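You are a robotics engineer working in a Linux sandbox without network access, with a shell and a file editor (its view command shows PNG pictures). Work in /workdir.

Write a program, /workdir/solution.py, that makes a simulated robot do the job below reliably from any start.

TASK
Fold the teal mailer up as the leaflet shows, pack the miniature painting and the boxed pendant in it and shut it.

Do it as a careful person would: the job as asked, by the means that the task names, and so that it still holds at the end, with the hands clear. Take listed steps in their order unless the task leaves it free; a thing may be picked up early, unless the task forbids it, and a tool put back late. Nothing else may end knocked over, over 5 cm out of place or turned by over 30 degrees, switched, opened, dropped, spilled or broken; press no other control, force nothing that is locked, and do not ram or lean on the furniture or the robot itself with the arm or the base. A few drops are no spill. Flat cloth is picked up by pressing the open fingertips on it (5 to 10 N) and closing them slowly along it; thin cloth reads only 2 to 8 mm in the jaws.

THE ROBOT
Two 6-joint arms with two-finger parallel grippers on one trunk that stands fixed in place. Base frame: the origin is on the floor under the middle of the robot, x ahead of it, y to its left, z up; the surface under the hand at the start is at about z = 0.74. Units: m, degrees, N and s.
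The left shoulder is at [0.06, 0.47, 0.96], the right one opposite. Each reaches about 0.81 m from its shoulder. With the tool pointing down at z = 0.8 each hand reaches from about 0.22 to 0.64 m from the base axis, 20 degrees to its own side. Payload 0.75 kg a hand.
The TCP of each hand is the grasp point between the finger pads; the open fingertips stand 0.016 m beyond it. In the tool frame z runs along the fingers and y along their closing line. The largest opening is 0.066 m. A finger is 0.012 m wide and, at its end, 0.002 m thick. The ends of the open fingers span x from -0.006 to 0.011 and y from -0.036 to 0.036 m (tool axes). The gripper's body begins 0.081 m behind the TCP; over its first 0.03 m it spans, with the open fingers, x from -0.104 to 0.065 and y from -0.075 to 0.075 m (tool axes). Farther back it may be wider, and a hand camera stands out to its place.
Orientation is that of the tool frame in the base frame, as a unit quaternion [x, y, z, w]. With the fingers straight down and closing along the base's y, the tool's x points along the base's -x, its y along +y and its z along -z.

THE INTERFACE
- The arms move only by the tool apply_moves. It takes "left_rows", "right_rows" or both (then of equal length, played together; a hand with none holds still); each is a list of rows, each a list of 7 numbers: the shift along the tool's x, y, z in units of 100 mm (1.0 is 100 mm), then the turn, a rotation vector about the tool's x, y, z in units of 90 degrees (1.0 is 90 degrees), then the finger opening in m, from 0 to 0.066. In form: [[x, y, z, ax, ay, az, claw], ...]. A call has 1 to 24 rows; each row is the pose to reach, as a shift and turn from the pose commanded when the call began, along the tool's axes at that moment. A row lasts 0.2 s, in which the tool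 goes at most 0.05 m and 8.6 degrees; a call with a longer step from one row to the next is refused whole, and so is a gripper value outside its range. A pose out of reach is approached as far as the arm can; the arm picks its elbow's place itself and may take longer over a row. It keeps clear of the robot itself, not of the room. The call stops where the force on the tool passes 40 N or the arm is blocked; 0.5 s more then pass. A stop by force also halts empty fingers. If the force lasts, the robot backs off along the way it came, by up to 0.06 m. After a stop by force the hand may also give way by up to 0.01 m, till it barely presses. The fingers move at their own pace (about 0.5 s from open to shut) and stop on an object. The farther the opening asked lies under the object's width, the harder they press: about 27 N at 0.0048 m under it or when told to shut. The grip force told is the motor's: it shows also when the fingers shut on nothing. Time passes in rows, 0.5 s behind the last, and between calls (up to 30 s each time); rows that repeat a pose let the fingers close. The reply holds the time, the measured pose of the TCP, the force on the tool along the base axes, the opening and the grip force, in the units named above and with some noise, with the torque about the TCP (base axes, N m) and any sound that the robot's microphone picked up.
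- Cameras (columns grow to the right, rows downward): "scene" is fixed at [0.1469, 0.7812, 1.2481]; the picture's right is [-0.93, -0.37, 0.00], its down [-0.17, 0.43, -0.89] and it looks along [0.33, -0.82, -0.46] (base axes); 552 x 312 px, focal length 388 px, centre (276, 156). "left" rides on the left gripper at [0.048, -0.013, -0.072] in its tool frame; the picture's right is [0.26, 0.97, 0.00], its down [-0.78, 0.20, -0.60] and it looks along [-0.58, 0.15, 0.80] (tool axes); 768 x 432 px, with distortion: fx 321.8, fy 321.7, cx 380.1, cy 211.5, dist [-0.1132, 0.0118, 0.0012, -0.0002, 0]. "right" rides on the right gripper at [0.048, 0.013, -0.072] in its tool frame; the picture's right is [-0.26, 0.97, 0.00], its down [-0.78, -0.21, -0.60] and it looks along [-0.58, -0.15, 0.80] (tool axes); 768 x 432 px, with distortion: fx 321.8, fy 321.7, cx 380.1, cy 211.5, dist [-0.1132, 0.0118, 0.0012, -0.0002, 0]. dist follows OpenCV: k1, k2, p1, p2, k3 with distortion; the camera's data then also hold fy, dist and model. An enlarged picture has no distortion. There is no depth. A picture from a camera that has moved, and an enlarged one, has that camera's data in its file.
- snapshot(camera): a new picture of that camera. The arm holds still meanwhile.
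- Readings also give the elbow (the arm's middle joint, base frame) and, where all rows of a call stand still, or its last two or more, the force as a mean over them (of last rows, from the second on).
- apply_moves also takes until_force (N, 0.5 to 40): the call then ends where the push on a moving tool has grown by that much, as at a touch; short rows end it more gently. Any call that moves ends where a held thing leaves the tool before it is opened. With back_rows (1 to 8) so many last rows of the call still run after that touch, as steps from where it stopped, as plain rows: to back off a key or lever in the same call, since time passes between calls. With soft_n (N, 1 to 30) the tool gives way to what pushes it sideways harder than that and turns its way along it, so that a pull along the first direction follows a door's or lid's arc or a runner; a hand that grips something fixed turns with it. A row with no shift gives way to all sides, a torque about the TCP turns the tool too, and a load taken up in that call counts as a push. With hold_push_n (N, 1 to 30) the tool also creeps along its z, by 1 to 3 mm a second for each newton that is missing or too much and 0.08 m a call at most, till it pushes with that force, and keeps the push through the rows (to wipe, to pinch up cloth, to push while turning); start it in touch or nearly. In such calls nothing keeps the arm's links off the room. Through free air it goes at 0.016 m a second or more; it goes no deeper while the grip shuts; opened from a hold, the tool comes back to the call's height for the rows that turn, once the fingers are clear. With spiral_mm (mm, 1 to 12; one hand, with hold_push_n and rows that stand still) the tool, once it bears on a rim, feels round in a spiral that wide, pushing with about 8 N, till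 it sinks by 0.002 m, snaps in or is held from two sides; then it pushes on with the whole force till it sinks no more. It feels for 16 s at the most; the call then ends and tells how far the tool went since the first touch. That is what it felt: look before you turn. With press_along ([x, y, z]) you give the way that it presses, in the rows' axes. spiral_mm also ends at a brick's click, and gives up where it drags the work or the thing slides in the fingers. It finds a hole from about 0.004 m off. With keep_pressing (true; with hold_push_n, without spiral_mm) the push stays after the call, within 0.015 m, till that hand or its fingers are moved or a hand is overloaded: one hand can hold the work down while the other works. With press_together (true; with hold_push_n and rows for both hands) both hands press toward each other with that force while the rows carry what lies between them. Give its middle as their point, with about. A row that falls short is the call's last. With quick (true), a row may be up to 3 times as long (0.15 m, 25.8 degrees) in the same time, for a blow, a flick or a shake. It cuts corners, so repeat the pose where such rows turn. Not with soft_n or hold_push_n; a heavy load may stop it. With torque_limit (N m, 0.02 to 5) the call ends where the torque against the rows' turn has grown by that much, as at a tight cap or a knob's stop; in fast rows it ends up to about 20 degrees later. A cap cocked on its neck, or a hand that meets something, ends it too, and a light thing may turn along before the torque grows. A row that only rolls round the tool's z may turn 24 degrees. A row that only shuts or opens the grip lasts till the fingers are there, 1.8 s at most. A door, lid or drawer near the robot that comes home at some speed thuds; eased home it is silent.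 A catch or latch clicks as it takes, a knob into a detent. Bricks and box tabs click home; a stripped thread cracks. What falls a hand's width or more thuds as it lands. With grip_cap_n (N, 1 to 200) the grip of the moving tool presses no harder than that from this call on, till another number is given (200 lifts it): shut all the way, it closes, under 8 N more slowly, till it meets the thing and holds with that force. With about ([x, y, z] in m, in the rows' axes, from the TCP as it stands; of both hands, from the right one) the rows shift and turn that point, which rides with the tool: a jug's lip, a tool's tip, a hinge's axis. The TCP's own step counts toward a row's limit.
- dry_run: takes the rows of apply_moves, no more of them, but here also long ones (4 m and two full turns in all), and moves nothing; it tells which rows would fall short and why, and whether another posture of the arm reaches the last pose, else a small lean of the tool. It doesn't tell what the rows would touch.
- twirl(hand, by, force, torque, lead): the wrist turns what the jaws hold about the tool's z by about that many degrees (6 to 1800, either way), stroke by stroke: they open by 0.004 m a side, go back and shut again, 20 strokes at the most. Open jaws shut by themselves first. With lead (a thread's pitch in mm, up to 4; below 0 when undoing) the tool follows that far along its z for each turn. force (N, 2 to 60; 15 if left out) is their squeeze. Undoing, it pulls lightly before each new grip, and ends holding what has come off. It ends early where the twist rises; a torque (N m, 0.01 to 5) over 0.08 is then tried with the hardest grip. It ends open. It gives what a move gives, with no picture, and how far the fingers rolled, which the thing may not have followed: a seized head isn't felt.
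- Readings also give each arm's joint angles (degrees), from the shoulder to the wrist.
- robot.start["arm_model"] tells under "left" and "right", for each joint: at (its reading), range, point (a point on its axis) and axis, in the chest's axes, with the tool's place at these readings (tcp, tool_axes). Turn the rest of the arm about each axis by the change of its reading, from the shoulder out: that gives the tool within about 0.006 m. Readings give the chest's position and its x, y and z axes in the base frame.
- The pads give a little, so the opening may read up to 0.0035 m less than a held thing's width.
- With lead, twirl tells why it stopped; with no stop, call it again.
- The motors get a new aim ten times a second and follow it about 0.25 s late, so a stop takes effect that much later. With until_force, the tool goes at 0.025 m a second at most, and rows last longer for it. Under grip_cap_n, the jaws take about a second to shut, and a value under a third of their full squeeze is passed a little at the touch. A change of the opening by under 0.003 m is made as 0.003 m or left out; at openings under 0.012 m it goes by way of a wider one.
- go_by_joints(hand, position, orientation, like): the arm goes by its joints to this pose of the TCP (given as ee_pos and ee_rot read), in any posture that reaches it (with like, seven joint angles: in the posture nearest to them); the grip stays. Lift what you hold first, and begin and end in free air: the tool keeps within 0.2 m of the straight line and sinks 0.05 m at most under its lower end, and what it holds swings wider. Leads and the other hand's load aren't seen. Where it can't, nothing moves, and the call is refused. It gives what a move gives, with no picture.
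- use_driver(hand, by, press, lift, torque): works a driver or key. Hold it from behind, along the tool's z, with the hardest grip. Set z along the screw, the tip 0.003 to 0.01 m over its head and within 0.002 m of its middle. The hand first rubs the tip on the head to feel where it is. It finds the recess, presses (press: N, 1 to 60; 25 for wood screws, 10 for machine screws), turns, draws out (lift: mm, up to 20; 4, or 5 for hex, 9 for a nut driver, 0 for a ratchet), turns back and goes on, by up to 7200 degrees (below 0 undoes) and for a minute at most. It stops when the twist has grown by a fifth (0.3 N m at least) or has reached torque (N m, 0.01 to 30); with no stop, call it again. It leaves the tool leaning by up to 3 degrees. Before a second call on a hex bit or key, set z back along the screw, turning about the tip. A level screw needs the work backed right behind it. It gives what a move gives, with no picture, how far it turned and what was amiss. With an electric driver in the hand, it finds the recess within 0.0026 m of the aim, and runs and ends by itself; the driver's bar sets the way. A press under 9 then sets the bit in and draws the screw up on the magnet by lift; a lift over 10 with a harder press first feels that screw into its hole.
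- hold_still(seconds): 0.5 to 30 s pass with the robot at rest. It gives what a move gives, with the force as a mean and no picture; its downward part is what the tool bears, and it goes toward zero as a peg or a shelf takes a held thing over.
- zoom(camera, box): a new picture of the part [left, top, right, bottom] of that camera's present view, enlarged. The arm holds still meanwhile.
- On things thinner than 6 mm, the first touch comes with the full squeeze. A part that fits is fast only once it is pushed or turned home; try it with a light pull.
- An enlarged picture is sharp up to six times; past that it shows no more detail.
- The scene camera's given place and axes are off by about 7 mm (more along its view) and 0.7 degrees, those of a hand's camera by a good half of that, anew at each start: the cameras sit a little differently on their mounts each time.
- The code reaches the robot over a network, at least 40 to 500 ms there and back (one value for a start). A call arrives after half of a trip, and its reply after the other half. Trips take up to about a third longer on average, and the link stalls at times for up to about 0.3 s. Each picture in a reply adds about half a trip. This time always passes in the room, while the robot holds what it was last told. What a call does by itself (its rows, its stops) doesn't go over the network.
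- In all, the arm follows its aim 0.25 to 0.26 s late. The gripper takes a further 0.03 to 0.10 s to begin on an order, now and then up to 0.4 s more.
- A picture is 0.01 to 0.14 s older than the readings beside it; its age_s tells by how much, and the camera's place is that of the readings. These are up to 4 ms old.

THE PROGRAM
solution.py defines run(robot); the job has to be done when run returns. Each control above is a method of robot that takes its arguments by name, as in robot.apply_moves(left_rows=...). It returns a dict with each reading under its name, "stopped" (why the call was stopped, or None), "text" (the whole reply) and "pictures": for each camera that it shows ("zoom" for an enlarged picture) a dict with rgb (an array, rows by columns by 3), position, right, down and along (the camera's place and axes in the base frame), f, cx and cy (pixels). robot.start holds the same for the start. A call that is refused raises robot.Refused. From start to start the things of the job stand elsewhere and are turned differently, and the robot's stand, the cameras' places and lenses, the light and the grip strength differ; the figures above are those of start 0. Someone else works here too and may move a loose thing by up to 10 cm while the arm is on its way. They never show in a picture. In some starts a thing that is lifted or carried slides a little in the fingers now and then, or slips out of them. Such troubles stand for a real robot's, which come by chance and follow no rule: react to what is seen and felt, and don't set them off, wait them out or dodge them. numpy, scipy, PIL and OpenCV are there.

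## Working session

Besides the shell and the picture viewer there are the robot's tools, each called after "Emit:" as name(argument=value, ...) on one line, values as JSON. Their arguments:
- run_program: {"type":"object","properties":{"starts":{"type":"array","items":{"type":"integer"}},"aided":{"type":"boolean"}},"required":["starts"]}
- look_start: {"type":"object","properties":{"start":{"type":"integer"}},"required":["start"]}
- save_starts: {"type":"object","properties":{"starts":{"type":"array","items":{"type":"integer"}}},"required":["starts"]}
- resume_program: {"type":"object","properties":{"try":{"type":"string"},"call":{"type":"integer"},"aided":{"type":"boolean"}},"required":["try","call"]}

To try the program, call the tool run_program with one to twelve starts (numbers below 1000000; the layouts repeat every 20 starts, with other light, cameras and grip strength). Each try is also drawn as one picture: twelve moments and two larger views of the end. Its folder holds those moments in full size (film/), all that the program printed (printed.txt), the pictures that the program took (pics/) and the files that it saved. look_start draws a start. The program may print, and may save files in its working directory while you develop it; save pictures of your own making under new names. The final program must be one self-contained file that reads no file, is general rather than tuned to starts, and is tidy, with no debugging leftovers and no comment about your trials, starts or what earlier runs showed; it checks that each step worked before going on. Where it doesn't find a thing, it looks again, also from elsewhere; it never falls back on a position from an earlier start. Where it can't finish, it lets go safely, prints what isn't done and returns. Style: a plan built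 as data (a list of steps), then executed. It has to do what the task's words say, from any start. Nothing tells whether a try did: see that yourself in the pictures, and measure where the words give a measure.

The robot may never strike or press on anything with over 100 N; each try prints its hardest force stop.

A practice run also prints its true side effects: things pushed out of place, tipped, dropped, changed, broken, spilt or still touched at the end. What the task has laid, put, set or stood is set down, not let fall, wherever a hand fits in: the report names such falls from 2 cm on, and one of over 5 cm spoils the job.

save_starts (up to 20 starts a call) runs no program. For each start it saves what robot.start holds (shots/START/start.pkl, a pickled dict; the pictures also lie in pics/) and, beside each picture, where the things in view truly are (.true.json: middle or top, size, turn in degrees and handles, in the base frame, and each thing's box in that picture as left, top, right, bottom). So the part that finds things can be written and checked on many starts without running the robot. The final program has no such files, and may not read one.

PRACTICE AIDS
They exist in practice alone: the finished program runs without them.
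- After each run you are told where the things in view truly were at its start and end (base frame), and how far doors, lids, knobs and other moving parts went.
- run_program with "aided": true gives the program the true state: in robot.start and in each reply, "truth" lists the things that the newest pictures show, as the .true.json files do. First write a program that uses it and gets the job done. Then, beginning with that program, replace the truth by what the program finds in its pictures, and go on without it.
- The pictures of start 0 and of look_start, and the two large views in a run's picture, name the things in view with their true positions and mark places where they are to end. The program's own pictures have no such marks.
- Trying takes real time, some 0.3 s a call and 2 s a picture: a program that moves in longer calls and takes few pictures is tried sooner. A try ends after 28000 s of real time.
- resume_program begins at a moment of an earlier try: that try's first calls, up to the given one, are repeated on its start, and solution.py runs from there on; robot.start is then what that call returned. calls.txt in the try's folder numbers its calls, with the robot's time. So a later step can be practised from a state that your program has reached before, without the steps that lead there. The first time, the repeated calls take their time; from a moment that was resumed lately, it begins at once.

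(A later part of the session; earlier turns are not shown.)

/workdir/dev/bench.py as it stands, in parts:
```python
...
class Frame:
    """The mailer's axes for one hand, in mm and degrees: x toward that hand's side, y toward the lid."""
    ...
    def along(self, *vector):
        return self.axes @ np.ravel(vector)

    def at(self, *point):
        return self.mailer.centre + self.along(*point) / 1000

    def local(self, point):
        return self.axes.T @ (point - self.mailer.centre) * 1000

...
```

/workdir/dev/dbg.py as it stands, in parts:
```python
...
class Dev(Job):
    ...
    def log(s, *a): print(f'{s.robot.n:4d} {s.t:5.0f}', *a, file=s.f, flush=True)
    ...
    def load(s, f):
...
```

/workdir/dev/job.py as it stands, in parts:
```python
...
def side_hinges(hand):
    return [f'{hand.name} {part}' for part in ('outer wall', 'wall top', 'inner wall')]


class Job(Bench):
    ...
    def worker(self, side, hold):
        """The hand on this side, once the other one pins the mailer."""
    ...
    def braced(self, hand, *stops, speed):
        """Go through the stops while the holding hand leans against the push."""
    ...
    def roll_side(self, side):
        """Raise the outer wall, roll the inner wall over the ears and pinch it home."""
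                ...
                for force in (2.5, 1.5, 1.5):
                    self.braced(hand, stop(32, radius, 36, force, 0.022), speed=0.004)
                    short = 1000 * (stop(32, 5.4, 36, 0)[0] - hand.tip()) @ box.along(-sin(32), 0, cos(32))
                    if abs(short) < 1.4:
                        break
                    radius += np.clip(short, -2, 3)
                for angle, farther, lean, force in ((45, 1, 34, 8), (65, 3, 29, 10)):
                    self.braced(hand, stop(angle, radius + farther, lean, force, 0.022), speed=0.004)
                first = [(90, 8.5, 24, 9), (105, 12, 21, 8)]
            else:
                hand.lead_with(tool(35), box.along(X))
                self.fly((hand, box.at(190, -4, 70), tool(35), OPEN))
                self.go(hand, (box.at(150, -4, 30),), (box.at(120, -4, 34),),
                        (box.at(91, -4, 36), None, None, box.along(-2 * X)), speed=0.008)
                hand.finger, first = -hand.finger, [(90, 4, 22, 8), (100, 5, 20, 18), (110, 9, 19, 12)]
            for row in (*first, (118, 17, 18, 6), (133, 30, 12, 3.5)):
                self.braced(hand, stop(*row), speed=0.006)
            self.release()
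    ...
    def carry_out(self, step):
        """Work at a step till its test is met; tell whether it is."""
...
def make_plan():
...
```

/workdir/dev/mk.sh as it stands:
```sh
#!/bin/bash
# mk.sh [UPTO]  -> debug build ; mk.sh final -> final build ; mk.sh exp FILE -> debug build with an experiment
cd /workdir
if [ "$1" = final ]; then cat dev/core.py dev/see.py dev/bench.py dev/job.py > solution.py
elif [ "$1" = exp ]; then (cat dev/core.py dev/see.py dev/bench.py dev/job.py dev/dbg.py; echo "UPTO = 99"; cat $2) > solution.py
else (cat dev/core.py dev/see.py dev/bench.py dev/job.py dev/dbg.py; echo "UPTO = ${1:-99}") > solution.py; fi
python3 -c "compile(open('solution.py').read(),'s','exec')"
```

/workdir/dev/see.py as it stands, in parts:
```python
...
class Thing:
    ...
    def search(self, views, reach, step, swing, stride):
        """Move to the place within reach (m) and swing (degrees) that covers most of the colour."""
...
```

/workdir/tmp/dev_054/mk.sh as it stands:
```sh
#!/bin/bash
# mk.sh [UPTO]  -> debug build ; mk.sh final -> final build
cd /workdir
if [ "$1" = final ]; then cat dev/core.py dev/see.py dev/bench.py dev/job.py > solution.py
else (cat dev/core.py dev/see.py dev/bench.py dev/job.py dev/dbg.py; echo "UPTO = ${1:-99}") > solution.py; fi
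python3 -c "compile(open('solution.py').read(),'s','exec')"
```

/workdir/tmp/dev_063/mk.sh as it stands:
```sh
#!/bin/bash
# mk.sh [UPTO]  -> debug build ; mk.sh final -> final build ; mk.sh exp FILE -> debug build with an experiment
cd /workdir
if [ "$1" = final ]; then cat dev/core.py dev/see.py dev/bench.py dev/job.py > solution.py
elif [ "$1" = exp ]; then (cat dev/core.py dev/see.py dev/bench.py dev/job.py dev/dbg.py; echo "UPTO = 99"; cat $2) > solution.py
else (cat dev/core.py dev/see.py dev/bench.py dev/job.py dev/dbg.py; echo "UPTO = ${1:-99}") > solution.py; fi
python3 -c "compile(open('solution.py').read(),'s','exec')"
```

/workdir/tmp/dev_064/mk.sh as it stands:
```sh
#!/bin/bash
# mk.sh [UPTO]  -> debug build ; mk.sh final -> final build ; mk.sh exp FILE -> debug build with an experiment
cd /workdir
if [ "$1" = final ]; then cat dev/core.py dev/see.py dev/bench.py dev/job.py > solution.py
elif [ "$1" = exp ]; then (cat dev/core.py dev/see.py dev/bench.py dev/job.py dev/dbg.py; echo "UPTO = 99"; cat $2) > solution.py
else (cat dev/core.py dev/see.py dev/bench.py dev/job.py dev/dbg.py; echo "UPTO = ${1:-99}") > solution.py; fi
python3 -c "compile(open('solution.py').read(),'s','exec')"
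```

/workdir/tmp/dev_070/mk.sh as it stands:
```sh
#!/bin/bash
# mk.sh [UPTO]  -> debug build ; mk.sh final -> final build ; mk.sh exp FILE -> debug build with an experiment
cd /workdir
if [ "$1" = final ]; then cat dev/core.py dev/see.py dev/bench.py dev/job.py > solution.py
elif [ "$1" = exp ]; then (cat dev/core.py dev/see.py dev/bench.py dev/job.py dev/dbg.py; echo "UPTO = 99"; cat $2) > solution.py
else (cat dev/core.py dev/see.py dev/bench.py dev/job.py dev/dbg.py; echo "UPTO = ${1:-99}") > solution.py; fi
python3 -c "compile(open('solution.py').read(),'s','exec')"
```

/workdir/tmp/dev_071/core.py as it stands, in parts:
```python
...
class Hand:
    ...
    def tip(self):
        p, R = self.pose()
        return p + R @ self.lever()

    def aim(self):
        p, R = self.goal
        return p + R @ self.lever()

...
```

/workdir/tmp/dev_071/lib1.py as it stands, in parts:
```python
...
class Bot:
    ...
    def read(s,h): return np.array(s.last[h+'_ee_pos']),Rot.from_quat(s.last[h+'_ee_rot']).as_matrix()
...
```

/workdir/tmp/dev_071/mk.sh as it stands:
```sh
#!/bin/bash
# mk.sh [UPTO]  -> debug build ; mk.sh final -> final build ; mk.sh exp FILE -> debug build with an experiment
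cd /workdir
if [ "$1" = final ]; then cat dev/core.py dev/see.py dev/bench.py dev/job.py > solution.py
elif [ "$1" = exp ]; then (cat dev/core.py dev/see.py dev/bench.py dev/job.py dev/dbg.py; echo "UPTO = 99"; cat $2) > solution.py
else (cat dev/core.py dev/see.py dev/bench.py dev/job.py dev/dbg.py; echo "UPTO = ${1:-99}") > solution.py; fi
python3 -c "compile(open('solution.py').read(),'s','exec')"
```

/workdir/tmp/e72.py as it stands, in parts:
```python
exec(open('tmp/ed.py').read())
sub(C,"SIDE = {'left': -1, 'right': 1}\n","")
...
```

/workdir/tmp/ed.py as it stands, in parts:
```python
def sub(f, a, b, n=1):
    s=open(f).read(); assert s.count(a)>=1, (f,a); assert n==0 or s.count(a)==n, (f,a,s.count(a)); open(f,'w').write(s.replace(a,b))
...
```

View /workdir/tmp/m1.png

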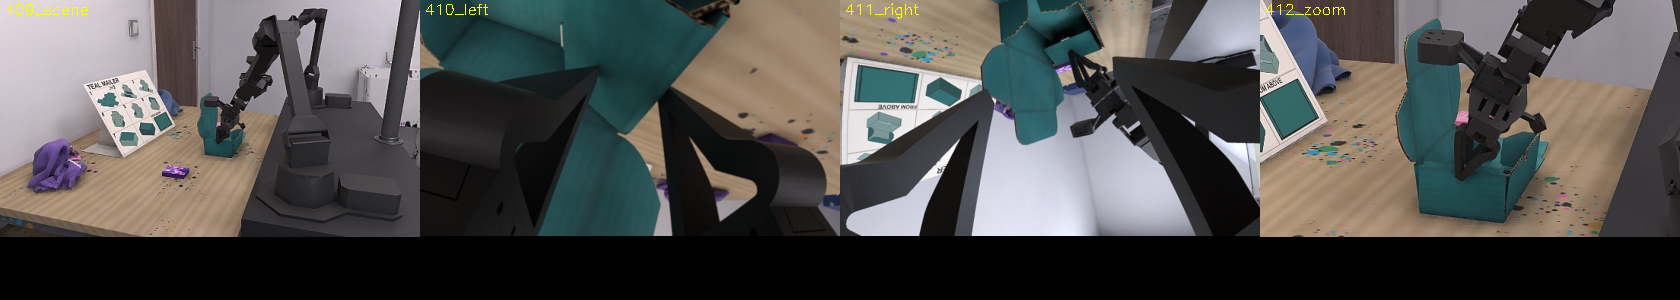

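```bash
cd /workdir; cat > tmp/t74.py <<'E'
import re,glob,sys,numpy as np
np.set_printoptions(suppress=True,precision=1,linewidth=200)
rows=[];names=[]
for f in sorted(sum((glob.glob(f'runs/{p}*/log.txt') for p in sys.argv[1:]),[])):
    A={}; seq=[]
    for l in open(f):
        if ' mv ' not in l and 'STEP' not in l: continue
        for k,v in re.findall(r'\b([lr](?:iw|wt|ow|be|fe))=(-?\d+)',l): A[k]=int(v)
        m=re.search(r'mv +([lr]) \[([^\]]*)\] e\[([^\]]*)\] g(\d+) f\[([^\]]*)\]',l)
        if not m: continue
        s=m[1]; p,e,F=([float(x) for x in m[k].split()] for k in(2,3,5))
        if F==[-6,0,-6]: seq=[None]
        if seq:
            seq.append([A.get(s+'ow',0),max(A.get(s+'be',0),A.get(s+'fe',0)),A.get(s+'wt',0),A.get(s+'iw',0),e[0],e[2]])
            if len(seq)==9: rows.append(seq[1:]); names.append(f[5:8]+'/'+f.split('start')[1][:-8]+s); seq=[]
R=np.array(rows); print(R.shape)
for k,n in enumerate((45,65,90,105,118,133,145,152)): print(n,' '.join(f'{t}{np.percentile(R[:,k,j],[0,50,90,100])}' for j,t in enumerate(('ow','ear','wt','iw','ex','ez'))))
for i in np.argsort(-R[:,:4,1].max(1))[:5]: print(names[i],R[i,:5,1],R[i,:5,0],R[i,:5,2],R[i,:5,3])
E
python3 tmp/t74.py 068 070 072
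```

```text
(61, 8, 6)
45 ow[61. 90. 91. 91.] ear[ 91.  96. 108. 112.] wt[ 6. 14. 20. 87.] iw[ 7. 29. 32. 36.] ex[-3.  -0.7  2.6  4.2] ez[-3.5  0.   1.3  3.1]
65 ow[64. 90. 91. 91.] ear[ 91. 105. 114. 130.] wt[19. 40. 50. 93.] iw[ 7. 31. 35. 37.] ex[-2.2  0.2  3.   5.3] ez[-6.5 -2.9 -1.3  1.1]
90 ow[70. 90. 91. 91.] ear[ 91.  95. 110. 127.] wt[71. 84. 91. 99.] iw[ 7. 29. 32. 34.] ex[0.1 3.4 4.2 5.6] ez[-7.9 -5.8 -4.   3.4]
105 ow[70. 90. 91. 91.] ear[ 89.  94. 110. 135.] wt[ 77.  90.  99. 102.] iw[ 2. 32. 38. 43.] ex[-0.3  4.2  6.1  8.4] ez[-9.2 -5.3 -1.1  8.7]
118 ow[ 0. 90. 91. 91.] ear[ 89.  94.  98. 124.] wt[ 0. 91. 99. 99.] iw[ 0. 38. 46. 53.] ex[-1.5  5.   6.5  8.1] ez[-6.8 -3.8  0.   7.6]
133 ow[53. 90. 91. 91.] ear[ 89.  92.  95. 123.] wt[48. 93. 99. 99.] iw[13. 44. 54. 57.] ex[-1.4  5.6  6.7  7.9] ez[-4.5 -2.2 -1.1 17.1]
145 ow[52. 90. 91. 91.] ear[89. 90. 93. 96.] wt[44. 93. 99. 99.] iw[13. 51. 58. 66.] ex[1.3 4.2 5.2 6.5] ez[-4.  -1.2  0.3  0.8]
152 ow[53. 90. 91. 91.] ear[89. 90. 93. 96.] wt[44. 93. 99. 99.] iw[16. 54. 62. 66.] ex[-2.2  3.9  5.1  6.3] ez[-3.  -0.1  0.7  2.8]
068/59l [111. 130. 127. 135.  95.] [91. 91. 91. 91.  0.] [ 9. 24. 82. 84.  0.] [19. 19. 15.  9.  0.]
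068/59l [ 96. 107. 127. 129.  95.] [61. 64. 70. 70.  0.] [ 87.  93.  99. 102.   0.] [24. 16.  7.  2.  0.]
068/48l [ 97. 126. 124. 124. 124.] [90. 90. 90. 90. 90.] [ 9. 19. 83. 83. 82.] [15. 15. 15. 12. 17.]
072/84l [110. 118. 109. 109. 103.] [91. 91. 91. 91. 91.] [13. 50. 82. 81. 77.] [20. 25. 23. 30. 48.]
068/54l [106. 116. 113. 113. 111.] [91. 91. 91. 91. 91.] [10. 33. 77. 77. 73.] [24. 31. 28. 31. 40.]
```

```bash
cd /workdir; cat > tmp/t75.py <<'E'
import re,glob,sys,numpy as np
np.set_printoptions(suppress=True,precision=2,linewidth=200)
rows=[];names=[]
for f in sorted(sum((glob.glob(f'runs/{p}*/log.txt') for p in sys.argv[1:]),[])):
    A={}; seq=[]; prev=None; n32=0
    for l in open(f):
        if ' mv ' not in l and 'STEP' not in l: continue
        for k,v in re.findall(r'\b([lr](?:iw|wt|ow|be|fe)|[fb]w)=(-?\d+)',l): A[k]=int(v)
        m=re.search(r'mv +([lr]) \[([^\]]*)\] e\[([^\]]*)\] g(\d+) f\[([^\]]*)\]',l)
        if not m: continue
        s=m[1]; p,e,F=([float(x) for x in m[k].split()] for k in(2,3,5)); r=re.search(r' r(-?[\d.]+) n',l)
        cur=[p[0]+e[0],p[2]+e[2],e[0],float(r[1]) if r else np.nan,A.get(s+'wt',0),A.get(s+'iw',0),A.get(s+'be',0),A.get(s+'fe',0),A.get('fw',0),A.get('bw',0)]
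        if F==[-6,0,-6]: seq=[prev]
        if seq:
            seq.append(cur)
            if len(seq)==5: rows.append(seq); names.append(f[5:8]+'/'+f.split('start')[1][:-8]+s); seq=[]
        prev=cur
R=np.array(rows); ok=R[:,1,4]<40; R=R[ok]; names=np.array(names)[ok]; y=R[:,2:4,6:8].max((1,2))
for k,n in enumerate((32,45,65)):
    print(n,' '.join(f'{t}:{np.corrcoef(np.nan_to_num(R[:,k,j],nan=5.5),y)[0,1]:.2f}' for j,t in enumerate('x z ex r wt iw be fe fw bw'.split())))
L=np.array([n[-1]=='l' for n in names]); print('left',np.sort(y[L]).astype(int),'right',np.sort(y[~L]).astype(int))
print('median',np.nanmedian(R[:,:3],0))
for i in np.argsort(-y)[:7]: print(names[i],y[i],R[i,0,:6],R[i,1,:8],R[i,2,4:])
E
python3 tmp/t75.py 068 070 072
```

```text
32 x:0.09 z:-0.39 ex:0.08 r:-0.40 wt:0.00 iw:-0.35 be:0.67 fe:0.51 fw:-0.86 bw:-0.91
45 x:0.07 z:-0.29 ex:0.02 r:-0.37 wt:-0.18 iw:-0.46 be:0.85 fe:0.88 fw:-0.86 bw:-0.91
65 x:0.09 z:0.13 ex:0.06 r:-0.40 wt:-0.27 iw:-0.42 be:0.97 fe:1.00 fw:-0.86 bw:-0.91
left [105 106 106 106 107 108 108 108 108 108 108 108 108 108 108 110 110 110 110 110 110 111 113 114 114 116 116 118 126 130] right [91 91 92 92 92 92 92 92 92 92 92 92 92 92 92 92 93 93 93 93 93 93 94 94 94 94 94 94 94 95]
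median [[ 86.25  73.35  -0.75   4.95   9.    23.    93.    93.    87.    85.5 ]
 [ 84.25  72.1   -0.65   4.7   14.    29.    94.    96.    87.    85.5 ]
 [ 79.1   68.25   0.2    3.9   40.    31.5   95.5  100.    87.    85.5 ]]
068/59l 130.0 [88.6 70.2  1.6  1.6  4.  19. ] [ 86.9  69.1   1.9   0.9   9.   19.  103.  111. ] [ 24.  19. 112. 130.  86.  83.]
068/48l 126.0 [88.8 71.1  1.8  2.3  7.  15. ] [88.1 69.2  3.1  1.1  9.  15.  93.  97. ] [ 19.  15. 108. 126.  86.  83.]
072/84l 118.0 [86.4 71.5  0.4  3.5 11.  20. ] [ 85.3  72.    1.3   3.5  13.   20.  103.  110. ] [ 50.  25. 106. 118.  85.  83.]
068/54l 116.0 [87.2 72.9  0.2  4.3  5.  22. ] [ 85.   71.7   0.    3.7  10.   24.  102.  106. ] [ 33.  31. 108. 116.  84.  83.]
068/24l 116.0 [87.  72.7 -0.   3.8  8.  23. ] [ 85.   71.6   0.    3.4  11.   24.  104.  108. ] [ 42.  30. 108. 116.  84.  83.]
068/52l 114.0 [87.4 72.4  0.4  3.3  8.  22. ] [ 85.3  71.6   0.3   3.3  11.   25.  104.  109. ] [ 41.  29. 106. 114.  85.  83.]
072/81l 114.0 [85.2 73.6 -1.8  5.3 11.  27. ] [ 83.4  72.5  -1.6   5.1  15.   31.  102.  112. ] [ 44.  31. 102. 114.  86.  83.]
```

```bash
cd /workdir; grep "STEP 19" runs/072_start1003/log.txt | cut -c1-60; python3 - <<'E'
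import pickle
S=pickle.load(open('tmp/adopt1003.pkl','rb')); del S['adopt']; S['n']=pickle.load(open('runs/072_start1003/state19.pkl','rb'))['n']; print(S['n']); pickle.dump(S,open('tmp/s19_1003.pkl','wb')); pickle.dump(S,open('state.pkl','wb'))
E
cat > dev/e27.py <<'E'
OFFSET = np.array([-2.5, 0, -1.5])
def experiment(job):
    hand = job.hands[-1]; box = hand.box; rows = []
    for step in make_plan()[19].first: job.carry_out(step)
    job.worker(-1, 'inside')
    box.at = lambda *p: Frame.at(box, np.ravel(p) + OFFSET)
    play = job.play
    def spy(paths, **k):
        try: play(paths, **k)
        finally:
            if hand in paths and hand.push.any():
                T = job.truth; e = box.local(hand.tip()) - box.local(hand.aim())
                rows.append(f"{box.local(hand.aim())[::2].round().astype(int)} e{e[::2].round().astype(int)} " + ','.join(f"{T[n]['now']:.0f}" for n in side_hinges(hand)) + ' ' + ','.join(f"{T[f'left {n} ear']['now']:.0f}" for n in ('front', 'back')))
    job.play = spy; c = job.clicks
    try: job.roll_side(-1)
    except Trouble as t: rows.append(str(t)[:80])
    print(' | '.join(rows[6:]), 'clicks', job.clicks - c)
E
dev/mk.sh exp dev/e27.py
```

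```text
 351   653 STEP 19 crease the left side True x2 [368 2 -90] 
351
```

Emit:
resume_program(try="072_start1003", call=351, aided=true)

```text
start 1003: the program ran to its end; ended at 759 s after 61 calls; force stops 1, the hardest at 40 N; side effects: none; picture: runs/076_start1003/film.png
truly, at the start (base frame, m): teal mailer middle [0.352, 0.011, 0.741], turned -60.0 degrees; miniature painting middle [0.356, 0.311, 0.748], turned -101.0 degrees; teal mailer inside top [0.356, 0.013, 0.743], turned -60.0 degrees; boxed pendant middle [0.378, -0.273, 0.749], turned -114.0 degrees; teal mailer right wall top middle [0.427, -0.12, 0.741], turned to -0.0 degrees (shut 90.0, open 0.0); teal mailer right inner wall middle [0.443, -0.148, 0.741], turned to -0.0 degrees (shut 90.0, open 0.0); teal mailer right outer wall middle [0.411, -0.091, 0.741], turned to -0.0 degrees (shut 90.0, open 0.0); teal mailer right front ear middle [0.336, -0.121, 0.741], turned to -0.0 degrees (shut 90.0, open 0.0); teal mailer right back ear middle [0.475, -0.043, 0.741], turned to 0.0 degrees (shut 90.0, open 0.0); teal mailer front wall middle [0.282, -0.028, 0.741], turned to 0.0 degrees (shut 90.0, open 0.0); teal mailer left back ear middle [0.369, 0.144, 0.741], turned to 0.0 degrees (shut 90.0, open 0.0); teal mailer back wall middle [0.423, 0.051, 0.741], turned to -0.0 degrees (shut 90.0, open 0.0); teal mailer left lid wing middle [0.444, 0.176, 0.741], turned to 0.0 degrees (shut 90.0, open 0.0); teal mailer left inner wall middle [0.262, 0.17, 0.741], turned to -0.0 degrees (shut 90.0, open 0.0); teal mailer right lid wing middle [0.541, 0.005, 0.741], turned to 0.0 degrees (shut 90.0, open 0.0); teal mailer left wall top middle [0.278, 0.143, 0.741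], turned to -0.0 degrees (shut 90.0, open 0.0)
truly, at the end (base frame, m): teal mailer middle [0.372, 0.009, 0.742], turned -90.0 degrees; miniature painting middle [0.459, 0.275, 0.748], turned -89.0 degrees; teal mailer inside top [0.376, 0.009, 0.743], turned -90.0 degrees; boxed pendant middle [0.444, -0.255, 0.749], turned -90.0 degrees; teal mailer left lid wing middle [0.426, 0.107, 0.851], turned to 1.2 degrees (shut 90.0, open 0.0); teal mailer right lid wing middle [0.425, -0.09, 0.851], turned to -0.0 degrees (shut 90.0, open 0.0); teal mailer left wall top middle [0.372, 0.094, 0.8], turned to 95.0 degrees (shut 90.0, open 0.0); teal mailer right inner wall middle [0.37, -0.174, 0.742], turned to -0.1 degrees (shut 90.0, open 0.0); teal mailer left front ear middle [0.342, 0.094, 0.77], turned to 89.4 degrees (shut 90.0, open 0.0); teal mailer left outer wall middle [0.372, 0.097, 0.771], turned to 89.5 degrees (shut 90.0, open 0.0); teal mailer right wall top middle [0.37, -0.142, 0.742], turned to 0.6 degrees (shut 90.0, open 0.0); teal mailer right front ear middle [0.341, -0.075, 0.77], turned to 92.1 degrees (shut 90.0, open 0.0); teal mailer left inner wall middle [0.372, 0.09, 0.771], turned to 84.3 degrees (shut 90.0, open 0.0); teal mailer left back ear middle [0.402, 0.094, 0.77], turned to 89.4 degrees (shut 90.0, open 0.0); teal mailer right outer wall middle [0.371, -0.109, 0.742], turned to 0.2 degrees (shut 90.0, open 0.0); teal mailer right back ear middle [0.401, -0.076, 0.77], turned to 90.5 degrees (shut 90.0, open 0.0)
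truly, parts that move: teal mailer right wall top turns from 90 (shut) to 0 (open) degrees: -0 at the start, -0 to 1.1 on the way, 0.6 at the end; teal mailer right inner wall turns from 90 (shut) to 0 (open) degrees: -0 at the start, -0.1 to -0 on the way, -0.1 at the end; teal mailer right outer wall turns from 90 (shut) to 0 (open) degrees: -0 at the start, -0.1 to 0.4 on the way, 0.2 at the end; teal mailer right front ear turns from 90 (shut) to 0 (open) degrees: -0 at the start, -17.5 to 157.3 on the way, 92.1 at the end; teal mailer right back ear turns from 90 (shut) to 0 (open) degrees: 0 at the start, -9.4 to 155.1 on the way, 90.5 at the end; teal mailer front wall turns from 90 (shut) to 0 (open) degrees: 0 at the start, 0 to 142.7 on the way, 88.1 at the end; teal mailer left back ear turns from 90 (shut) to 0 (open) degrees: 0 at the start, -4 to 158 on the way, 89.4 at the end; teal mailer back wall turns from 90 (shut) to 0 (open) degrees: -0 at the start, -0 to 90.9 on the way, 88.1 at the end
[91 80] e[0 2] 85,5,23 94,93 | [85 70] e[-1  4] 91,12,30 97,95 | [86 69] e[-1  5] 91,12,31 98,95 | [86 68] e[-2  6] 91,12,31 98,96 | [85 69] e[-1  4] 92,15,31 109,103 | [80 68] e[0 1] 92,36,32 112,104 | [71 65] e[ 4 -5] 91,83,29 104,99 | [67 60] e[ 5 -3] 91,82,37 102,98 | [63 53] e[ 6 -3] 91,87,45 94,96 | [55 40] e[ 7 -2] 90,89,52 94,93 | [53 26] e[5 0] 88,91,56 89,89 | [53 16] e[5 1] 89,91,61 89,90 | [88 10] e[1 6] 90,71,109 90,90 | [89  9] e[0 6] 90,76,105 89,89 | [80 62] e[-1  0] 90,95,84 89,89 clicks 1
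```

```bash
cd /workdir; sed -i 's/^OFFSET = .*/OFFSET = np.array([-4.5, 0, -3.5])/' dev/e27.py; dev/mk.sh exp dev/e27.py
```

```text
(no output)
```

Emit:
resume_program(try="072_start1003", call=351, aided=true)

```text
start 1003: the program ran to its end; ended at 762 s after 62 calls; force stops 0; side effects: none; picture: runs/077_start1003/film.png
truly, at the start (base frame, m): teal mailer middle [0.352, 0.011, 0.741], turned -60.0 degrees; miniature painting middle [0.356, 0.311, 0.748], turned -101.0 degrees; teal mailer inside top [0.356, 0.013, 0.743], turned -60.0 degrees; boxed pendant middle [0.378, -0.273, 0.749], turned -114.0 degrees; teal mailer right wall top middle [0.427, -0.12, 0.741], turned to -0.0 degrees (shut 90.0, open 0.0); teal mailer right inner wall middle [0.443, -0.148, 0.741], turned to -0.0 degrees (shut 90.0, open 0.0); teal mailer right outer wall middle [0.411, -0.091, 0.741], turned to -0.0 degrees (shut 90.0, open 0.0); teal mailer right front ear middle [0.336, -0.121, 0.741], turned to -0.0 degrees (shut 90.0, open 0.0); teal mailer right back ear middle [0.475, -0.043, 0.741], turned to 0.0 degrees (shut 90.0, open 0.0); teal mailer front wall middle [0.282, -0.028, 0.741], turned to 0.0 degrees (shut 90.0, open 0.0); teal mailer left back ear middle [0.369, 0.144, 0.741], turned to 0.0 degrees (shut 90.0, open 0.0); teal mailer back wall middle [0.423, 0.051, 0.741], turned to -0.0 degrees (shut 90.0, open 0.0); teal mailer left lid wing middle [0.444, 0.176, 0.741], turned to 0.0 degrees (shut 90.0, open 0.0); teal mailer left inner wall middle [0.262, 0.17, 0.741], turned to -0.0 degrees (shut 90.0, open 0.0); teal mailer right lid wing middle [0.541, 0.005, 0.741], turned to 0.0 degrees (shut 90.0, open 0.0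); teal mailer left wall top middle [0.278, 0.143, 0.741], turned to -0.0 degrees (shut 90.0, open 0.0)
truly, at the end (base frame, m): teal mailer middle [0.372, 0.003, 0.741], turned -90.0 degrees; miniature painting middle [0.459, 0.275, 0.748], turned -89.0 degrees; teal mailer inside top [0.376, 0.003, 0.743], turned -90.0 degrees; boxed pendant middle [0.444, -0.255, 0.749], turned -90.0 degrees; teal mailer left lid wing middle [0.426, 0.101, 0.851], turned to 1.2 degrees (shut 90.0, open 0.0); teal mailer right lid wing middle [0.426, -0.096, 0.851], turned to -0.0 degrees (shut 90.0, open 0.0); teal mailer left wall top middle [0.372, 0.088, 0.801], turned to 89.4 degrees (shut 90.0, open 0.0); teal mailer right inner wall middle [0.371, -0.18, 0.742], turned to -0.1 degrees (shut 90.0, open 0.0); teal mailer left front ear middle [0.342, 0.088, 0.77], turned to 89.4 degrees (shut 90.0, open 0.0); teal mailer right wall top middle [0.372, -0.148, 0.742], turned to 0.6 degrees (shut 90.0, open 0.0); teal mailer right front ear middle [0.342, -0.081, 0.77], turned to 92.2 degrees (shut 90.0, open 0.0); teal mailer left outer wall middle [0.372, 0.091, 0.771], turned to 89.5 degrees (shut 90.0, open 0.0); teal mailer left inner wall middle [0.372, 0.084, 0.772], turned to 89.9 degrees (shut 90.0, open 0.0); teal mailer right outer wall middle [0.372, -0.115, 0.742], turned to 0.1 degrees (shut 90.0, open 0.0); teal mailer left back ear middle [0.402, 0.088, 0.77], turned to 89.4 degrees (shut 90.0, open 0.0); teal mailer right back ear middle [0.401, -0.082, 0.77], turned to 90.5 degrees (shut 90.0, open 0.0)
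truly, parts that move: teal mailer right wall top turns from 90 (shut) to 0 (open) degrees: -0 at the start, -0 to 0.8 on the way, 0.6 at the end; teal mailer right inner wall turns from 90 (shut) to 0 (open) degrees: -0 at the start, -0.1 to -0 on the way, -0.1 at the end; teal mailer right outer wall turns from 90 (shut) to 0 (open) degrees: -0 at the start, -0 to 0.3 on the way, 0.1 at the end; teal mailer right front ear turns from 90 (shut) to 0 (open) degrees: -0 at the start, -0 to 92.5 on the way, 92.2 at the end; teal mailer right back ear turns from 90 (shut) to 0 (open) degrees: 0 at the start, 0 to 90.8 on the way, 90.5 at the end; teal mailer front wall turns from 90 (shut) to 0 (open) degrees: 0 at the start, 0 to 92.7 on the way, 88.5 at the end; teal mailer left back ear turns from 90 (shut) to 0 (open) degrees: 0 at the start, 0 to 95.7 on the way, 89.4 at the end; teal mailer back wall turns from 90 (shut) to 0 (open) degrees: -0 at the start, -0 to 91.4 on the way, 88.4 at the end
[89 78] e[-2  1] 89,5,25 94,93 | [83 68] e[-3  4] 91,23,39 99,96 | [84 67] e[-5  5] 91,26,39 99,96 | [85 65] e[-6  6] 91,28,39 96,94 | [84 65] e[-7  5] 90,37,38 94,93 | [80 65] e[-3  2] 90,46,38 94,93 | [69 63] e[  6 -10] 89,80,59 91,89 | [65 58] e[ 6 -6] 90,80,58 91,90 | [61 51] e[ 8 -6] 88,83,58 90,89 | [53 38] e[ 6 -2] 89,84,56 90,89 | [51 24] e[5 2] 89,87,62 90,89 | [51 14] e[4 3] 89,88,65 90,89 | [83 10] e[1 6] 90,71,109 90,90 | [83 10] e[0 6] 90,74,107 90,90 | [79 60] e[-1  2] 90,88,91 90,90 clicks 1
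```

```bash
cd /workdir; for r in 068_start59 068_start48; do grep -B4 -A4 -m1 'f\[-6\. *-\?0\. *-6\.\]' runs/$r/log.txt | sed 's/  */ /g; s/\. / /g; s/\[3[0-9][0-9] [-0-9]* -[0-9]*\]//' | cut -c12-120; done; grep -c "radius += " runs/068_start59/solution.py; sed -i 's/^OFFSET = .*/OFFSET = np.array([2.5, 0, -3])/' dev/e27.py; dev/mk.sh exp dev/e27.py
```

```text
 l [142 -4 90.] e[ 1.8 -0.9 -0.1] g0 f[-2 -0 1.]  liw=39 low=35 lwt=14
 l [115 -4 90.] e[ 0.9 -1.1 -0.1] g22 f[-2 -0 1.]  liw=28 low=63 lwt=8
 l [94 -4 81.] e[ 0.2 -0.7 1.4] g22 f[-2 -0 1.] r15.9 n3.1  liw=23 low=82 lwt=6
 l [87 -4 72.] e[ 1.6 -0.5 -1.8] g22 f[-2 0 -1.] r1.6 n2.5  liw=19 low=91 lwt=4
 l [85 -4 72.] e[ 1.9 -0.4 -2.9] g22 f[-6 -0 -6.] r0.9 n2.4  lbe=103 lfe=111 lwt=9
 l [79 -4 71.] e[ 4.3 -0.3 -2.3] g22 f[-4 -0 -9.] r0.6 n2.5  lbe=112 lfe=130 lwt=24
 l [74 -4 66.] e[ 5.1 -0.2 -3.4] g19 f[-0 -0 -9.] r-0.4 n1.9  lfe=127 liw=15 lwt=82
 l [69 -4 62.] e[7.9 0.5 1.9] g21 f[ 2 0 -8.] r0.9 n2.8  lfe=135 liw=9 lwt=84
TE ['stopped in row 2 (left hand): the force on the tool passed its limit at 40 N (the readings are from afte
 l [142 -4 90.] e[ 1.7 -1.5 0.7] g0 f[-2 -0 1.]  liw=32 low=37 lwt=17
 l [115 -4 90.] e[-1.2 -2.3 1.4] g22 f[-2 -0 1.]  liw=22 low=65 lwt=11
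 l [94 -4 81.] e[-0.2 -2.1 -0 ] g22 f[-2 -0 1.] r14.2 n3.0  liw=18 low=83 lwt=9
 l [87 -4 72.] e[ 1.8 -3.5 -0.9] g22 f[-2 0 -1.] r2.3 n3.0  liw=15 low=90 lwt=7
 l [85 -4 72.] e[ 3.1 -3.4 -2.8] g22 f[-6 0 -6.] r1.1 n2.5  lfe=97 lwt=9
 l [79 -4 71.] e[ 5.3 -3.3 -2.4] g22 f[-4 -0 -9.] r0.7 n2.2  lbe=108 lfe=126 lwt=19
 l [74 -4 66.] e[ 5.4 -3.5 -3.9] g19 f[-0 -0 -9.] r-0.2 n1.5  lfe=124 lwt=83
 l [69 -4 62.] e[ 8.4 -2.4 1.3] g22 f[ 2 0 -8.] r0.9 n2.2  liw=12
 l [65 -4 55.] e[2.5 3.5 7.6] g26 f[ 3 -0 -5.] r11.1 n3.5  liw=17 lwt=82
0
```

Emit:
resume_program(try="072_start1003", call=351, aided=true)

```text
start 1003: the program ran to its end; ended at 757 s after 59 calls; force stops 0; side effects: none; picture: runs/078_start1003/film.png
truly, at the start (base frame, m): teal mailer middle [0.352, 0.011, 0.741], turned -60.0 degrees; miniature painting middle [0.356, 0.311, 0.748], turned -101.0 degrees; teal mailer inside top [0.356, 0.013, 0.743], turned -60.0 degrees; boxed pendant middle [0.378, -0.273, 0.749], turned -114.0 degrees; teal mailer right wall top middle [0.427, -0.12, 0.741], turned to -0.0 degrees (shut 90.0, open 0.0); teal mailer right inner wall middle [0.443, -0.148, 0.741], turned to -0.0 degrees (shut 90.0, open 0.0); teal mailer right outer wall middle [0.411, -0.091, 0.741], turned to -0.0 degrees (shut 90.0, open 0.0); teal mailer right front ear middle [0.336, -0.121, 0.741], turned to -0.0 degrees (shut 90.0, open 0.0); teal mailer right back ear middle [0.475, -0.043, 0.741], turned to 0.0 degrees (shut 90.0, open 0.0); teal mailer front wall middle [0.282, -0.028, 0.741], turned to 0.0 degrees (shut 90.0, open 0.0); teal mailer left back ear middle [0.369, 0.144, 0.741], turned to 0.0 degrees (shut 90.0, open 0.0); teal mailer back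 wall middle [0.423, 0.051, 0.741], turned to -0.0 degrees (shut 90.0, open 0.0); teal mailer left lid wing middle [0.444, 0.176, 0.741], turned to 0.0 degrees (shut 90.0, open 0.0); teal mailer left inner wall middle [0.262, 0.17, 0.741], turned to -0.0 degrees (shut 90.0, open 0.0); teal mailer right lid wing middle [0.541, 0.005, 0.741], turned to 0.0 degrees (shut 90.0, open 0.0); teal mailer left wall top middle [0.278, 0.143, 0.741], turned to -0.0 degrees (shut 90.0, open 0.0)
truly, at the end (base frame, m): teal mailer middle [0.37, 0.015, 0.741], turned -90.0 degrees; miniature painting middle [0.459, 0.275, 0.748], turned -89.0 degrees; teal mailer inside top [0.374, 0.015, 0.743], turned -90.0 degrees; boxed pendant middle [0.444, -0.255, 0.749], turned -90.0 degrees; teal mailer left lid wing middle [0.436, 0.113, 0.85], turned to 1.2 degrees (shut 90.0, open 0.0); teal mailer left wall top middle [0.371, 0.1, 0.802], turned to 69.9 degrees (shut 90.0, open 0.0); teal mailer right lid wing middle [0.435, -0.084, 0.85], turned to -0.0 degrees (shut 90.0, open 0.0); teal mailer left front ear middle [0.338, 0.1, 0.772], turned to 89.4 degrees (shut 90.0, open 0.0); teal mailer right inner wall middle [0.369, -0.168, 0.742], turned to -0.1 degrees (shut 90.0, open 0.0); teal mailer left outer wall middle [0.371, 0.103, 0.771], turned to 89.7 degrees (shut 90.0, open 0.0); teal mailer left inner wall middle [0.371, 0.096, 0.774], turned to 108.2 degrees (shut 90.0, open 0.0); teal mailer right wall top middle [0.369, -0.136, 0.742], turned to 0.5 degrees (shut 90.0, open 0.0); teal mailer right front ear middle [0.337, -0.069, 0.772], turned to 92.1 degrees (shut 90.0, open 0.0); teal mailer left back ear middle [0.404, 0.099, 0.772], turned to 89.4 degrees (shut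 90.0, open 0.0); teal mailer right outer wall middle [0.369, -0.103, 0.742], turned to 0.2 degrees (shut 90.0, open 0.0); teal mailer right back ear middle [0.403, -0.07, 0.772], turned to 90.5 degrees (shut 90.0, open 0.0)
truly, parts that move: teal mailer right wall top turns from 90 (shut) to 0 (open) degrees: -0 at the start, -0 to 0.8 on the way, 0.5 at the end; teal mailer right inner wall turns from 90 (shut) to 0 (open) degrees: -0 at the start, -0.1 to -0 on the way, -0.1 at the end; teal mailer right outer wall turns from 90 (shut) to 0 (open) degrees: -0 at the start, -0 to 0.3 on the way, 0.2 at the end; teal mailer right front ear turns from 90 (shut) to 0 (open) degrees: -0 at the start, -0 to 92.5 on the way, 92.1 at the end; teal mailer right back ear turns from 90 (shut) to 0 (open) degrees: 0 at the start, 0 to 90.8 on the way, 90.5 at the end; teal mailer front wall turns from 90 (shut) to 0 (open) degrees: 0 at the start, 0 to 92.7 on the way, 83 at the end; teal mailer left back ear turns from 90 (shut) to 0 (open) degrees: 0 at the start, 0 to 109.3 on the way, 89.4 at the end; teal mailer back wall turns from 90 (shut) to 0 (open) degrees: -0 at the start, -0 to 91.1 on the way, 82.4 at the end
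[96 78] e[0 0] 84,5,24 94,93 | [90 69] e[-1  1] 91,8,21 102,98 | [87 69] e[0 1] 92,12,24 115,106 | [81 68] e[ 0 -1] 92,45,27 123,109 | [76 63] e[ 3 -1] 92,82,17 119,107 | [72 59] e[3 3] 92,80,21 118,107 | [68 52] e[1 7] 92,72,38 116,106 | [60 39] e[ 7 -4] 88,84,67 89,89 | [58 24] e[ 5 -3] 88,86,67 89,89 | [58 14] e[ 6 -2] 89,86,68 89,90 | [93  8] e[1 3] 90,69,111 90,90 | [95  8] e[0 3] 90,70,110 90,90 | [85 61] e[-1  4] 90,71,108 89,89 clicks 0
```

```bash
cd /workdir; cp dev/job.py tmp/job_078.py; python3 - <<'E'
exec(open('tmp/ed.py').read())
sub(J,"""                first = [(90, 8.5, 24, 9), (105, 12, 21, 8)]
""","""                # Easing the inward push lets the ears spring back before the inner wall comes down beside them.
                self.braced(hand, (hand.tip() + box.along(0.001 * X), None, None, box.along(1.5, 0, -7)), speed=0.004)
                first = [(90, 6.5, 24, 9), (105, 11, 21, 8)]
""")
E
dev/mk.sh exp dev/e27.py
```

```text
(no output)
```

Emit:
resume_program(try="072_start1003", call=351, aided=true)

```text
start 1003: the program ran to its end; ended at 711 s after 36 calls; force stops 1, the hardest at 42 N; side effects: mailer is still touched; mailer left inner is still touched; picture: runs/079_start1003/film.png
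truly, at the start (base frame, m): teal mailer middle [0.352, 0.011, 0.741], turned -60.0 degrees; miniature painting middle [0.356, 0.311, 0.748], turned -101.0 degrees; teal mailer inside top [0.356, 0.013, 0.743], turned -60.0 degrees; boxed pendant middle [0.378, -0.273, 0.749], turned -114.0 degrees; teal mailer right wall top middle [0.427, -0.12, 0.741], turned to -0.0 degrees (shut 90.0, open 0.0); teal mailer right inner wall middle [0.443, -0.148, 0.741], turned to -0.0 degrees (shut 90.0, open 0.0); teal mailer right outer wall middle [0.411, -0.091, 0.741], turned to -0.0 degrees (shut 90.0, open 0.0); teal mailer right front ear middle [0.336, -0.121, 0.741], turned to -0.0 degrees (shut 90.0, open 0.0); teal mailer right back ear middle [0.475, -0.043, 0.741], turned to 0.0 degrees (shut 90.0, open 0.0); teal mailer front wall middle [0.282, -0.028, 0.741], turned to 0.0 degrees (shut 90.0, open 0.0); teal mailer left back ear middle [0.369, 0.144, 0.741], turned to 0.0 degrees (shut 90.0, open 0.0); teal mailer back wall middle [0.423, 0.051, 0.741], turned to -0.0 degrees (shut 90.0, open 0.0); teal mailer left lid wing middle [0.444, 0.176, 0.741], turned to 0.0 degrees (shut 90.0, open 0.0); teal mailer left inner wall middle [0.262, 0.17, 0.741], turned to -0.0 degrees (shut 90.0, open 0.0); teal mailer right lid wing middle [0.541, 0.005, 0.741], turned to 0.0 degrees (shut 90.0, open 0.0); teal mailer left wall top middle [0.278, 0.143, 0.741], turned to -0.0 degrees (shut 90.0, open 0.0)
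truly, at the end (base frame, m): teal mailer middle [0.37, 0.002, 0.741], turned -91.0 degrees; miniature painting middle [0.459, 0.275, 0.748], turned -89.0 degrees; teal mailer inside top [0.374, 0.001, 0.743], turned -91.0 degrees; boxed pendant middle [0.444, -0.255, 0.749], turned -90.0 degrees; teal mailer left wall top middle [0.371, 0.084, 0.801], turned to 79.7 degrees (shut 90.0, open 0.0); teal mailer right front ear middle [0.337, -0.082, 0.772], turned to 92.4 degrees (shut 90.0, open 0.0); teal mailer left outer wall middle [0.371, 0.089, 0.771], turned to 91.8 degrees (shut 90.0, open 0.0); teal mailer left inner wall middle [0.37, 0.053, 0.796], turned to 20.3 degrees (shut 90.0, open 0.0); teal mailer left front ear middle [0.338, 0.08, 0.772], turned to 108.4 degrees (shut 90.0, open 0.0); teal mailer right back ear middle [0.402, -0.084, 0.772], turned to 90.8 degrees (shut 90.0, open 0.0); teal mailer left back ear middle [0.404, 0.081, 0.772], turned to 102.8 degrees (shut 90.0, open 0.0); teal mailer front wall middle [0.315, 0.002, 0.771], turned to 84.0 degrees (shut 90.0, open 0.0); teal mailer right outer wall middle [0.368, -0.116, 0.742], turned to 0.3 degrees (shut 90.0, open 0.0); teal mailer left lid wing middle [0.436, 0.099, 0.85], turned to 1.2 degrees (shut 90.0, open 0.0); teal mailer back wall middle [0.425, 0.001, 0.771], turned to 82.1 degrees (shut 90.0, open 0.0); teal mailer right wall top middle [0.368, -0.149, 0.742], turned to 0.8 degrees (shut 90.0, open 0.0)
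truly, parts that move: teal mailer right wall top turns from 90 (shut) to 0 (open) degrees: -0 at the start, -0 to 0.8 on the way, 0.8 at the end; teal mailer right inner wall turns from 90 (shut) to 0 (open) degrees: -0 at the start, -0.1 to -0 on the way, -0.1 at the end; teal mailer right outer wall turns from 90 (shut) to 0 (open) degrees: -0 at the start, -0 to 0.3 on the way, 0.3 at the end; teal mailer right front ear turns from 90 (shut) to 0 (open) degrees: -0 at the start, -0 to 92.5 on the way, 92.4 at the end; teal mailer right back ear turns from 90 (shut) to 0 (open) degrees: 0 at the start, 0 to 90.8 on the way, 90.8 at the end; teal mailer front wall turns from 90 (shut) to 0 (open) degrees: 0 at the start, 0 to 92.7 on the way, 84 at the end; teal mailer left back ear turns from 90 (shut) to 0 (open) degrees: 0 at the start, 0 to 115.9 on the way, 102.8 at the end; teal mailer back wall turns from 90 (shut) to 0 (open) degrees: -0 at the start, -0 to 90.7 on the way, 82.1 at the end
[96 78] e[0 0] 84,5,23 94,93 | [90 69] e[0 0] 91,6,20 102,98 | [87 69] e[1 0] 92,11,20 119,108 | [81 68] e[ 1 -1] 93,43,22 132,116 | [83 67] e[2 1] 91,39,22 98,96 | [78 63] e[ 3 -1] 92,82,21 108,103 | stopped in row 2 (left hand): the force on the tool passed its limit at 42 N (th clicks 0
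```

```bash
cd /workdir; sed -i 's/^OFFSET = .*/OFFSET = np.array([0, 0, 5.5])/' dev/e27.py; dev/mk.sh exp dev/e27.py
```

```text
(no output)
```

Emit:
resume_program(try="072_start1003", call=351, aided=true)

```text
start 1003: the program ran to its end; ended at 759 s after 60 calls; force stops 0; side effects: none; picture: runs/080_start1003/film.png
truly, at the start (base frame, m): teal mailer middle [0.352, 0.011, 0.741], turned -60.0 degrees; miniature painting middle [0.356, 0.311, 0.748], turned -101.0 degrees; teal mailer inside top [0.356, 0.013, 0.743], turned -60.0 degrees; boxed pendant middle [0.378, -0.273, 0.749], turned -114.0 degrees; teal mailer right wall top middle [0.427, -0.12, 0.741], turned to -0.0 degrees (shut 90.0, open 0.0); teal mailer right inner wall middle [0.443, -0.148, 0.741], turned to -0.0 degrees (shut 90.0, open 0.0); teal mailer right outer wall middle [0.411, -0.091, 0.741], turned to -0.0 degrees (shut 90.0, open 0.0); teal mailer right front ear middle [0.336, -0.121, 0.741], turned to -0.0 degrees (shut 90.0, open 0.0); teal mailer right back ear middle [0.475, -0.043, 0.741], turned to 0.0 degrees (shut 90.0, open 0.0); teal mailer front wall middle [0.282, -0.028, 0.741], turned to 0.0 degrees (shut 90.0, open 0.0); teal mailer left back ear middle [0.369, 0.144, 0.741], turned to 0.0 degrees (shut 90.0, open 0.0); teal mailer back wall middle [0.423, 0.051, 0.741], turned to -0.0 degrees (shut 90.0, open 0.0); teal mailer left lid wing middle [0.444, 0.176, 0.741], turned to 0.0 degrees (shut 90.0, open 0.0); teal mailer left inner wall middle [0.262, 0.17, 0.741], turned to -0.0 degrees (shut 90.0, open 0.0); teal mailer right lid wing middle [0.541, 0.005, 0.741], turned to 0.0 degrees (shut 90.0, open 0.0);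 teal mailer left wall top middle [0.278, 0.143, 0.741], turned to -0.0 degrees (shut 90.0, open 0.0)
truly, at the end (base frame, m): teal mailer middle [0.371, 0.007, 0.741], turned -91.0 degrees; miniature painting middle [0.459, 0.275, 0.748], turned -89.0 degrees; teal mailer inside top [0.375, 0.007, 0.743], turned -91.0 degrees; boxed pendant middle [0.444, -0.255, 0.749], turned -90.0 degrees; teal mailer left lid wing middle [0.426, 0.105, 0.851], turned to 1.2 degrees (shut 90.0, open 0.0); teal mailer right lid wing middle [0.425, -0.092, 0.851], turned to -0.0 degrees (shut 90.0, open 0.0); teal mailer left wall top middle [0.372, 0.092, 0.8], turned to 91.0 degrees (shut 90.0, open 0.0); teal mailer right inner wall middle [0.369, -0.176, 0.742], turned to -0.1 degrees (shut 90.0, open 0.0); teal mailer left front ear middle [0.342, 0.093, 0.77], turned to 89.4 degrees (shut 90.0, open 0.0); teal mailer right wall top middle [0.369, -0.144, 0.742], turned to 0.5 degrees (shut 90.0, open 0.0); teal mailer left outer wall middle [0.372, 0.096, 0.771], turned to 89.5 degrees (shut 90.0, open 0.0); teal mailer right front ear middle [0.34, -0.077, 0.77], turned to 92.1 degrees (shut 90.0, open 0.0); teal mailer left inner wall middle [0.372, 0.089, 0.772], turned to 88.3 degrees (shut 90.0, open 0.0); teal mailer right outer wall middle [0.37, -0.111, 0.742], turned to 0.2 degrees (shut 90.0, open 0.0); teal mailer left back ear middle [0.402, 0.092, 0.77], turned to 89.4 degrees (shut 90.0, open 0.0); teal mailer right back ear middle [0.4, -0.078, 0.77], turned to 90.5 degrees (shut 90.0, open 0.0)
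truly, parts that move: teal mailer right wall top turns from 90 (shut) to 0 (open) degrees: -0 at the start, -0 to 0.8 on the way, 0.5 at the end; teal mailer right inner wall turns from 90 (shut) to 0 (open) degrees: -0 at the start, -0.1 to -0 on the way, -0.1 at the end; teal mailer right outer wall turns from 90 (shut) to 0 (open) degrees: -0 at the start, -0 to 0.4 on the way, 0.2 at the end; teal mailer right front ear turns from 90 (shut) to 0 (open) degrees: -0 at the start, -0 to 92.5 on the way, 92.1 at the end; teal mailer right back ear turns from 90 (shut) to 0 (open) degrees: 0 at the start, 0 to 90.8 on the way, 90.5 at the end; teal mailer front wall turns from 90 (shut) to 0 (open) degrees: 0 at the start, 0 to 92.7 on the way, 88 at the end; teal mailer left back ear turns from 90 (shut) to 0 (open) degrees: 0 at the start, 0 to 96.4 on the way, 89.4 at the end; teal mailer back wall turns from 90 (shut) to 0 (open) degrees: -0 at the start, -0 to 90.7 on the way, 87.9 at the end
[94 87] e[0 2] 81,6,25 94,93 | [87 77] e[1 0] 90,5,23 94,93 | [85 78] e[ 0 -1] 91,9,26 94,93 | [79 77] e[ 1 -3] 91,18,36 100,96 | [81 74] e[ 4 -4] 83,41,38 94,93 | [76 72] e[ 4 -6] 86,61,34 94,93 | [70 67] e[ 6 -8] 89,83,32 94,94 | [65 60] e[ 6 -4] 89,89,34 94,92 | [58 47] e[ 6 -1] 89,90,43 92,91 | [55 33] e[5 1] 88,93,50 89,89 | [56 23] e[4 1] 89,93,56 89,90 | [88 18] e[1 6] 90,66,114 90,90 | [89 18] e[1 5] 90,78,102 89,89 | [83 70] e[ 3 -7] 90,91,88 89,89 clicks 1
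```

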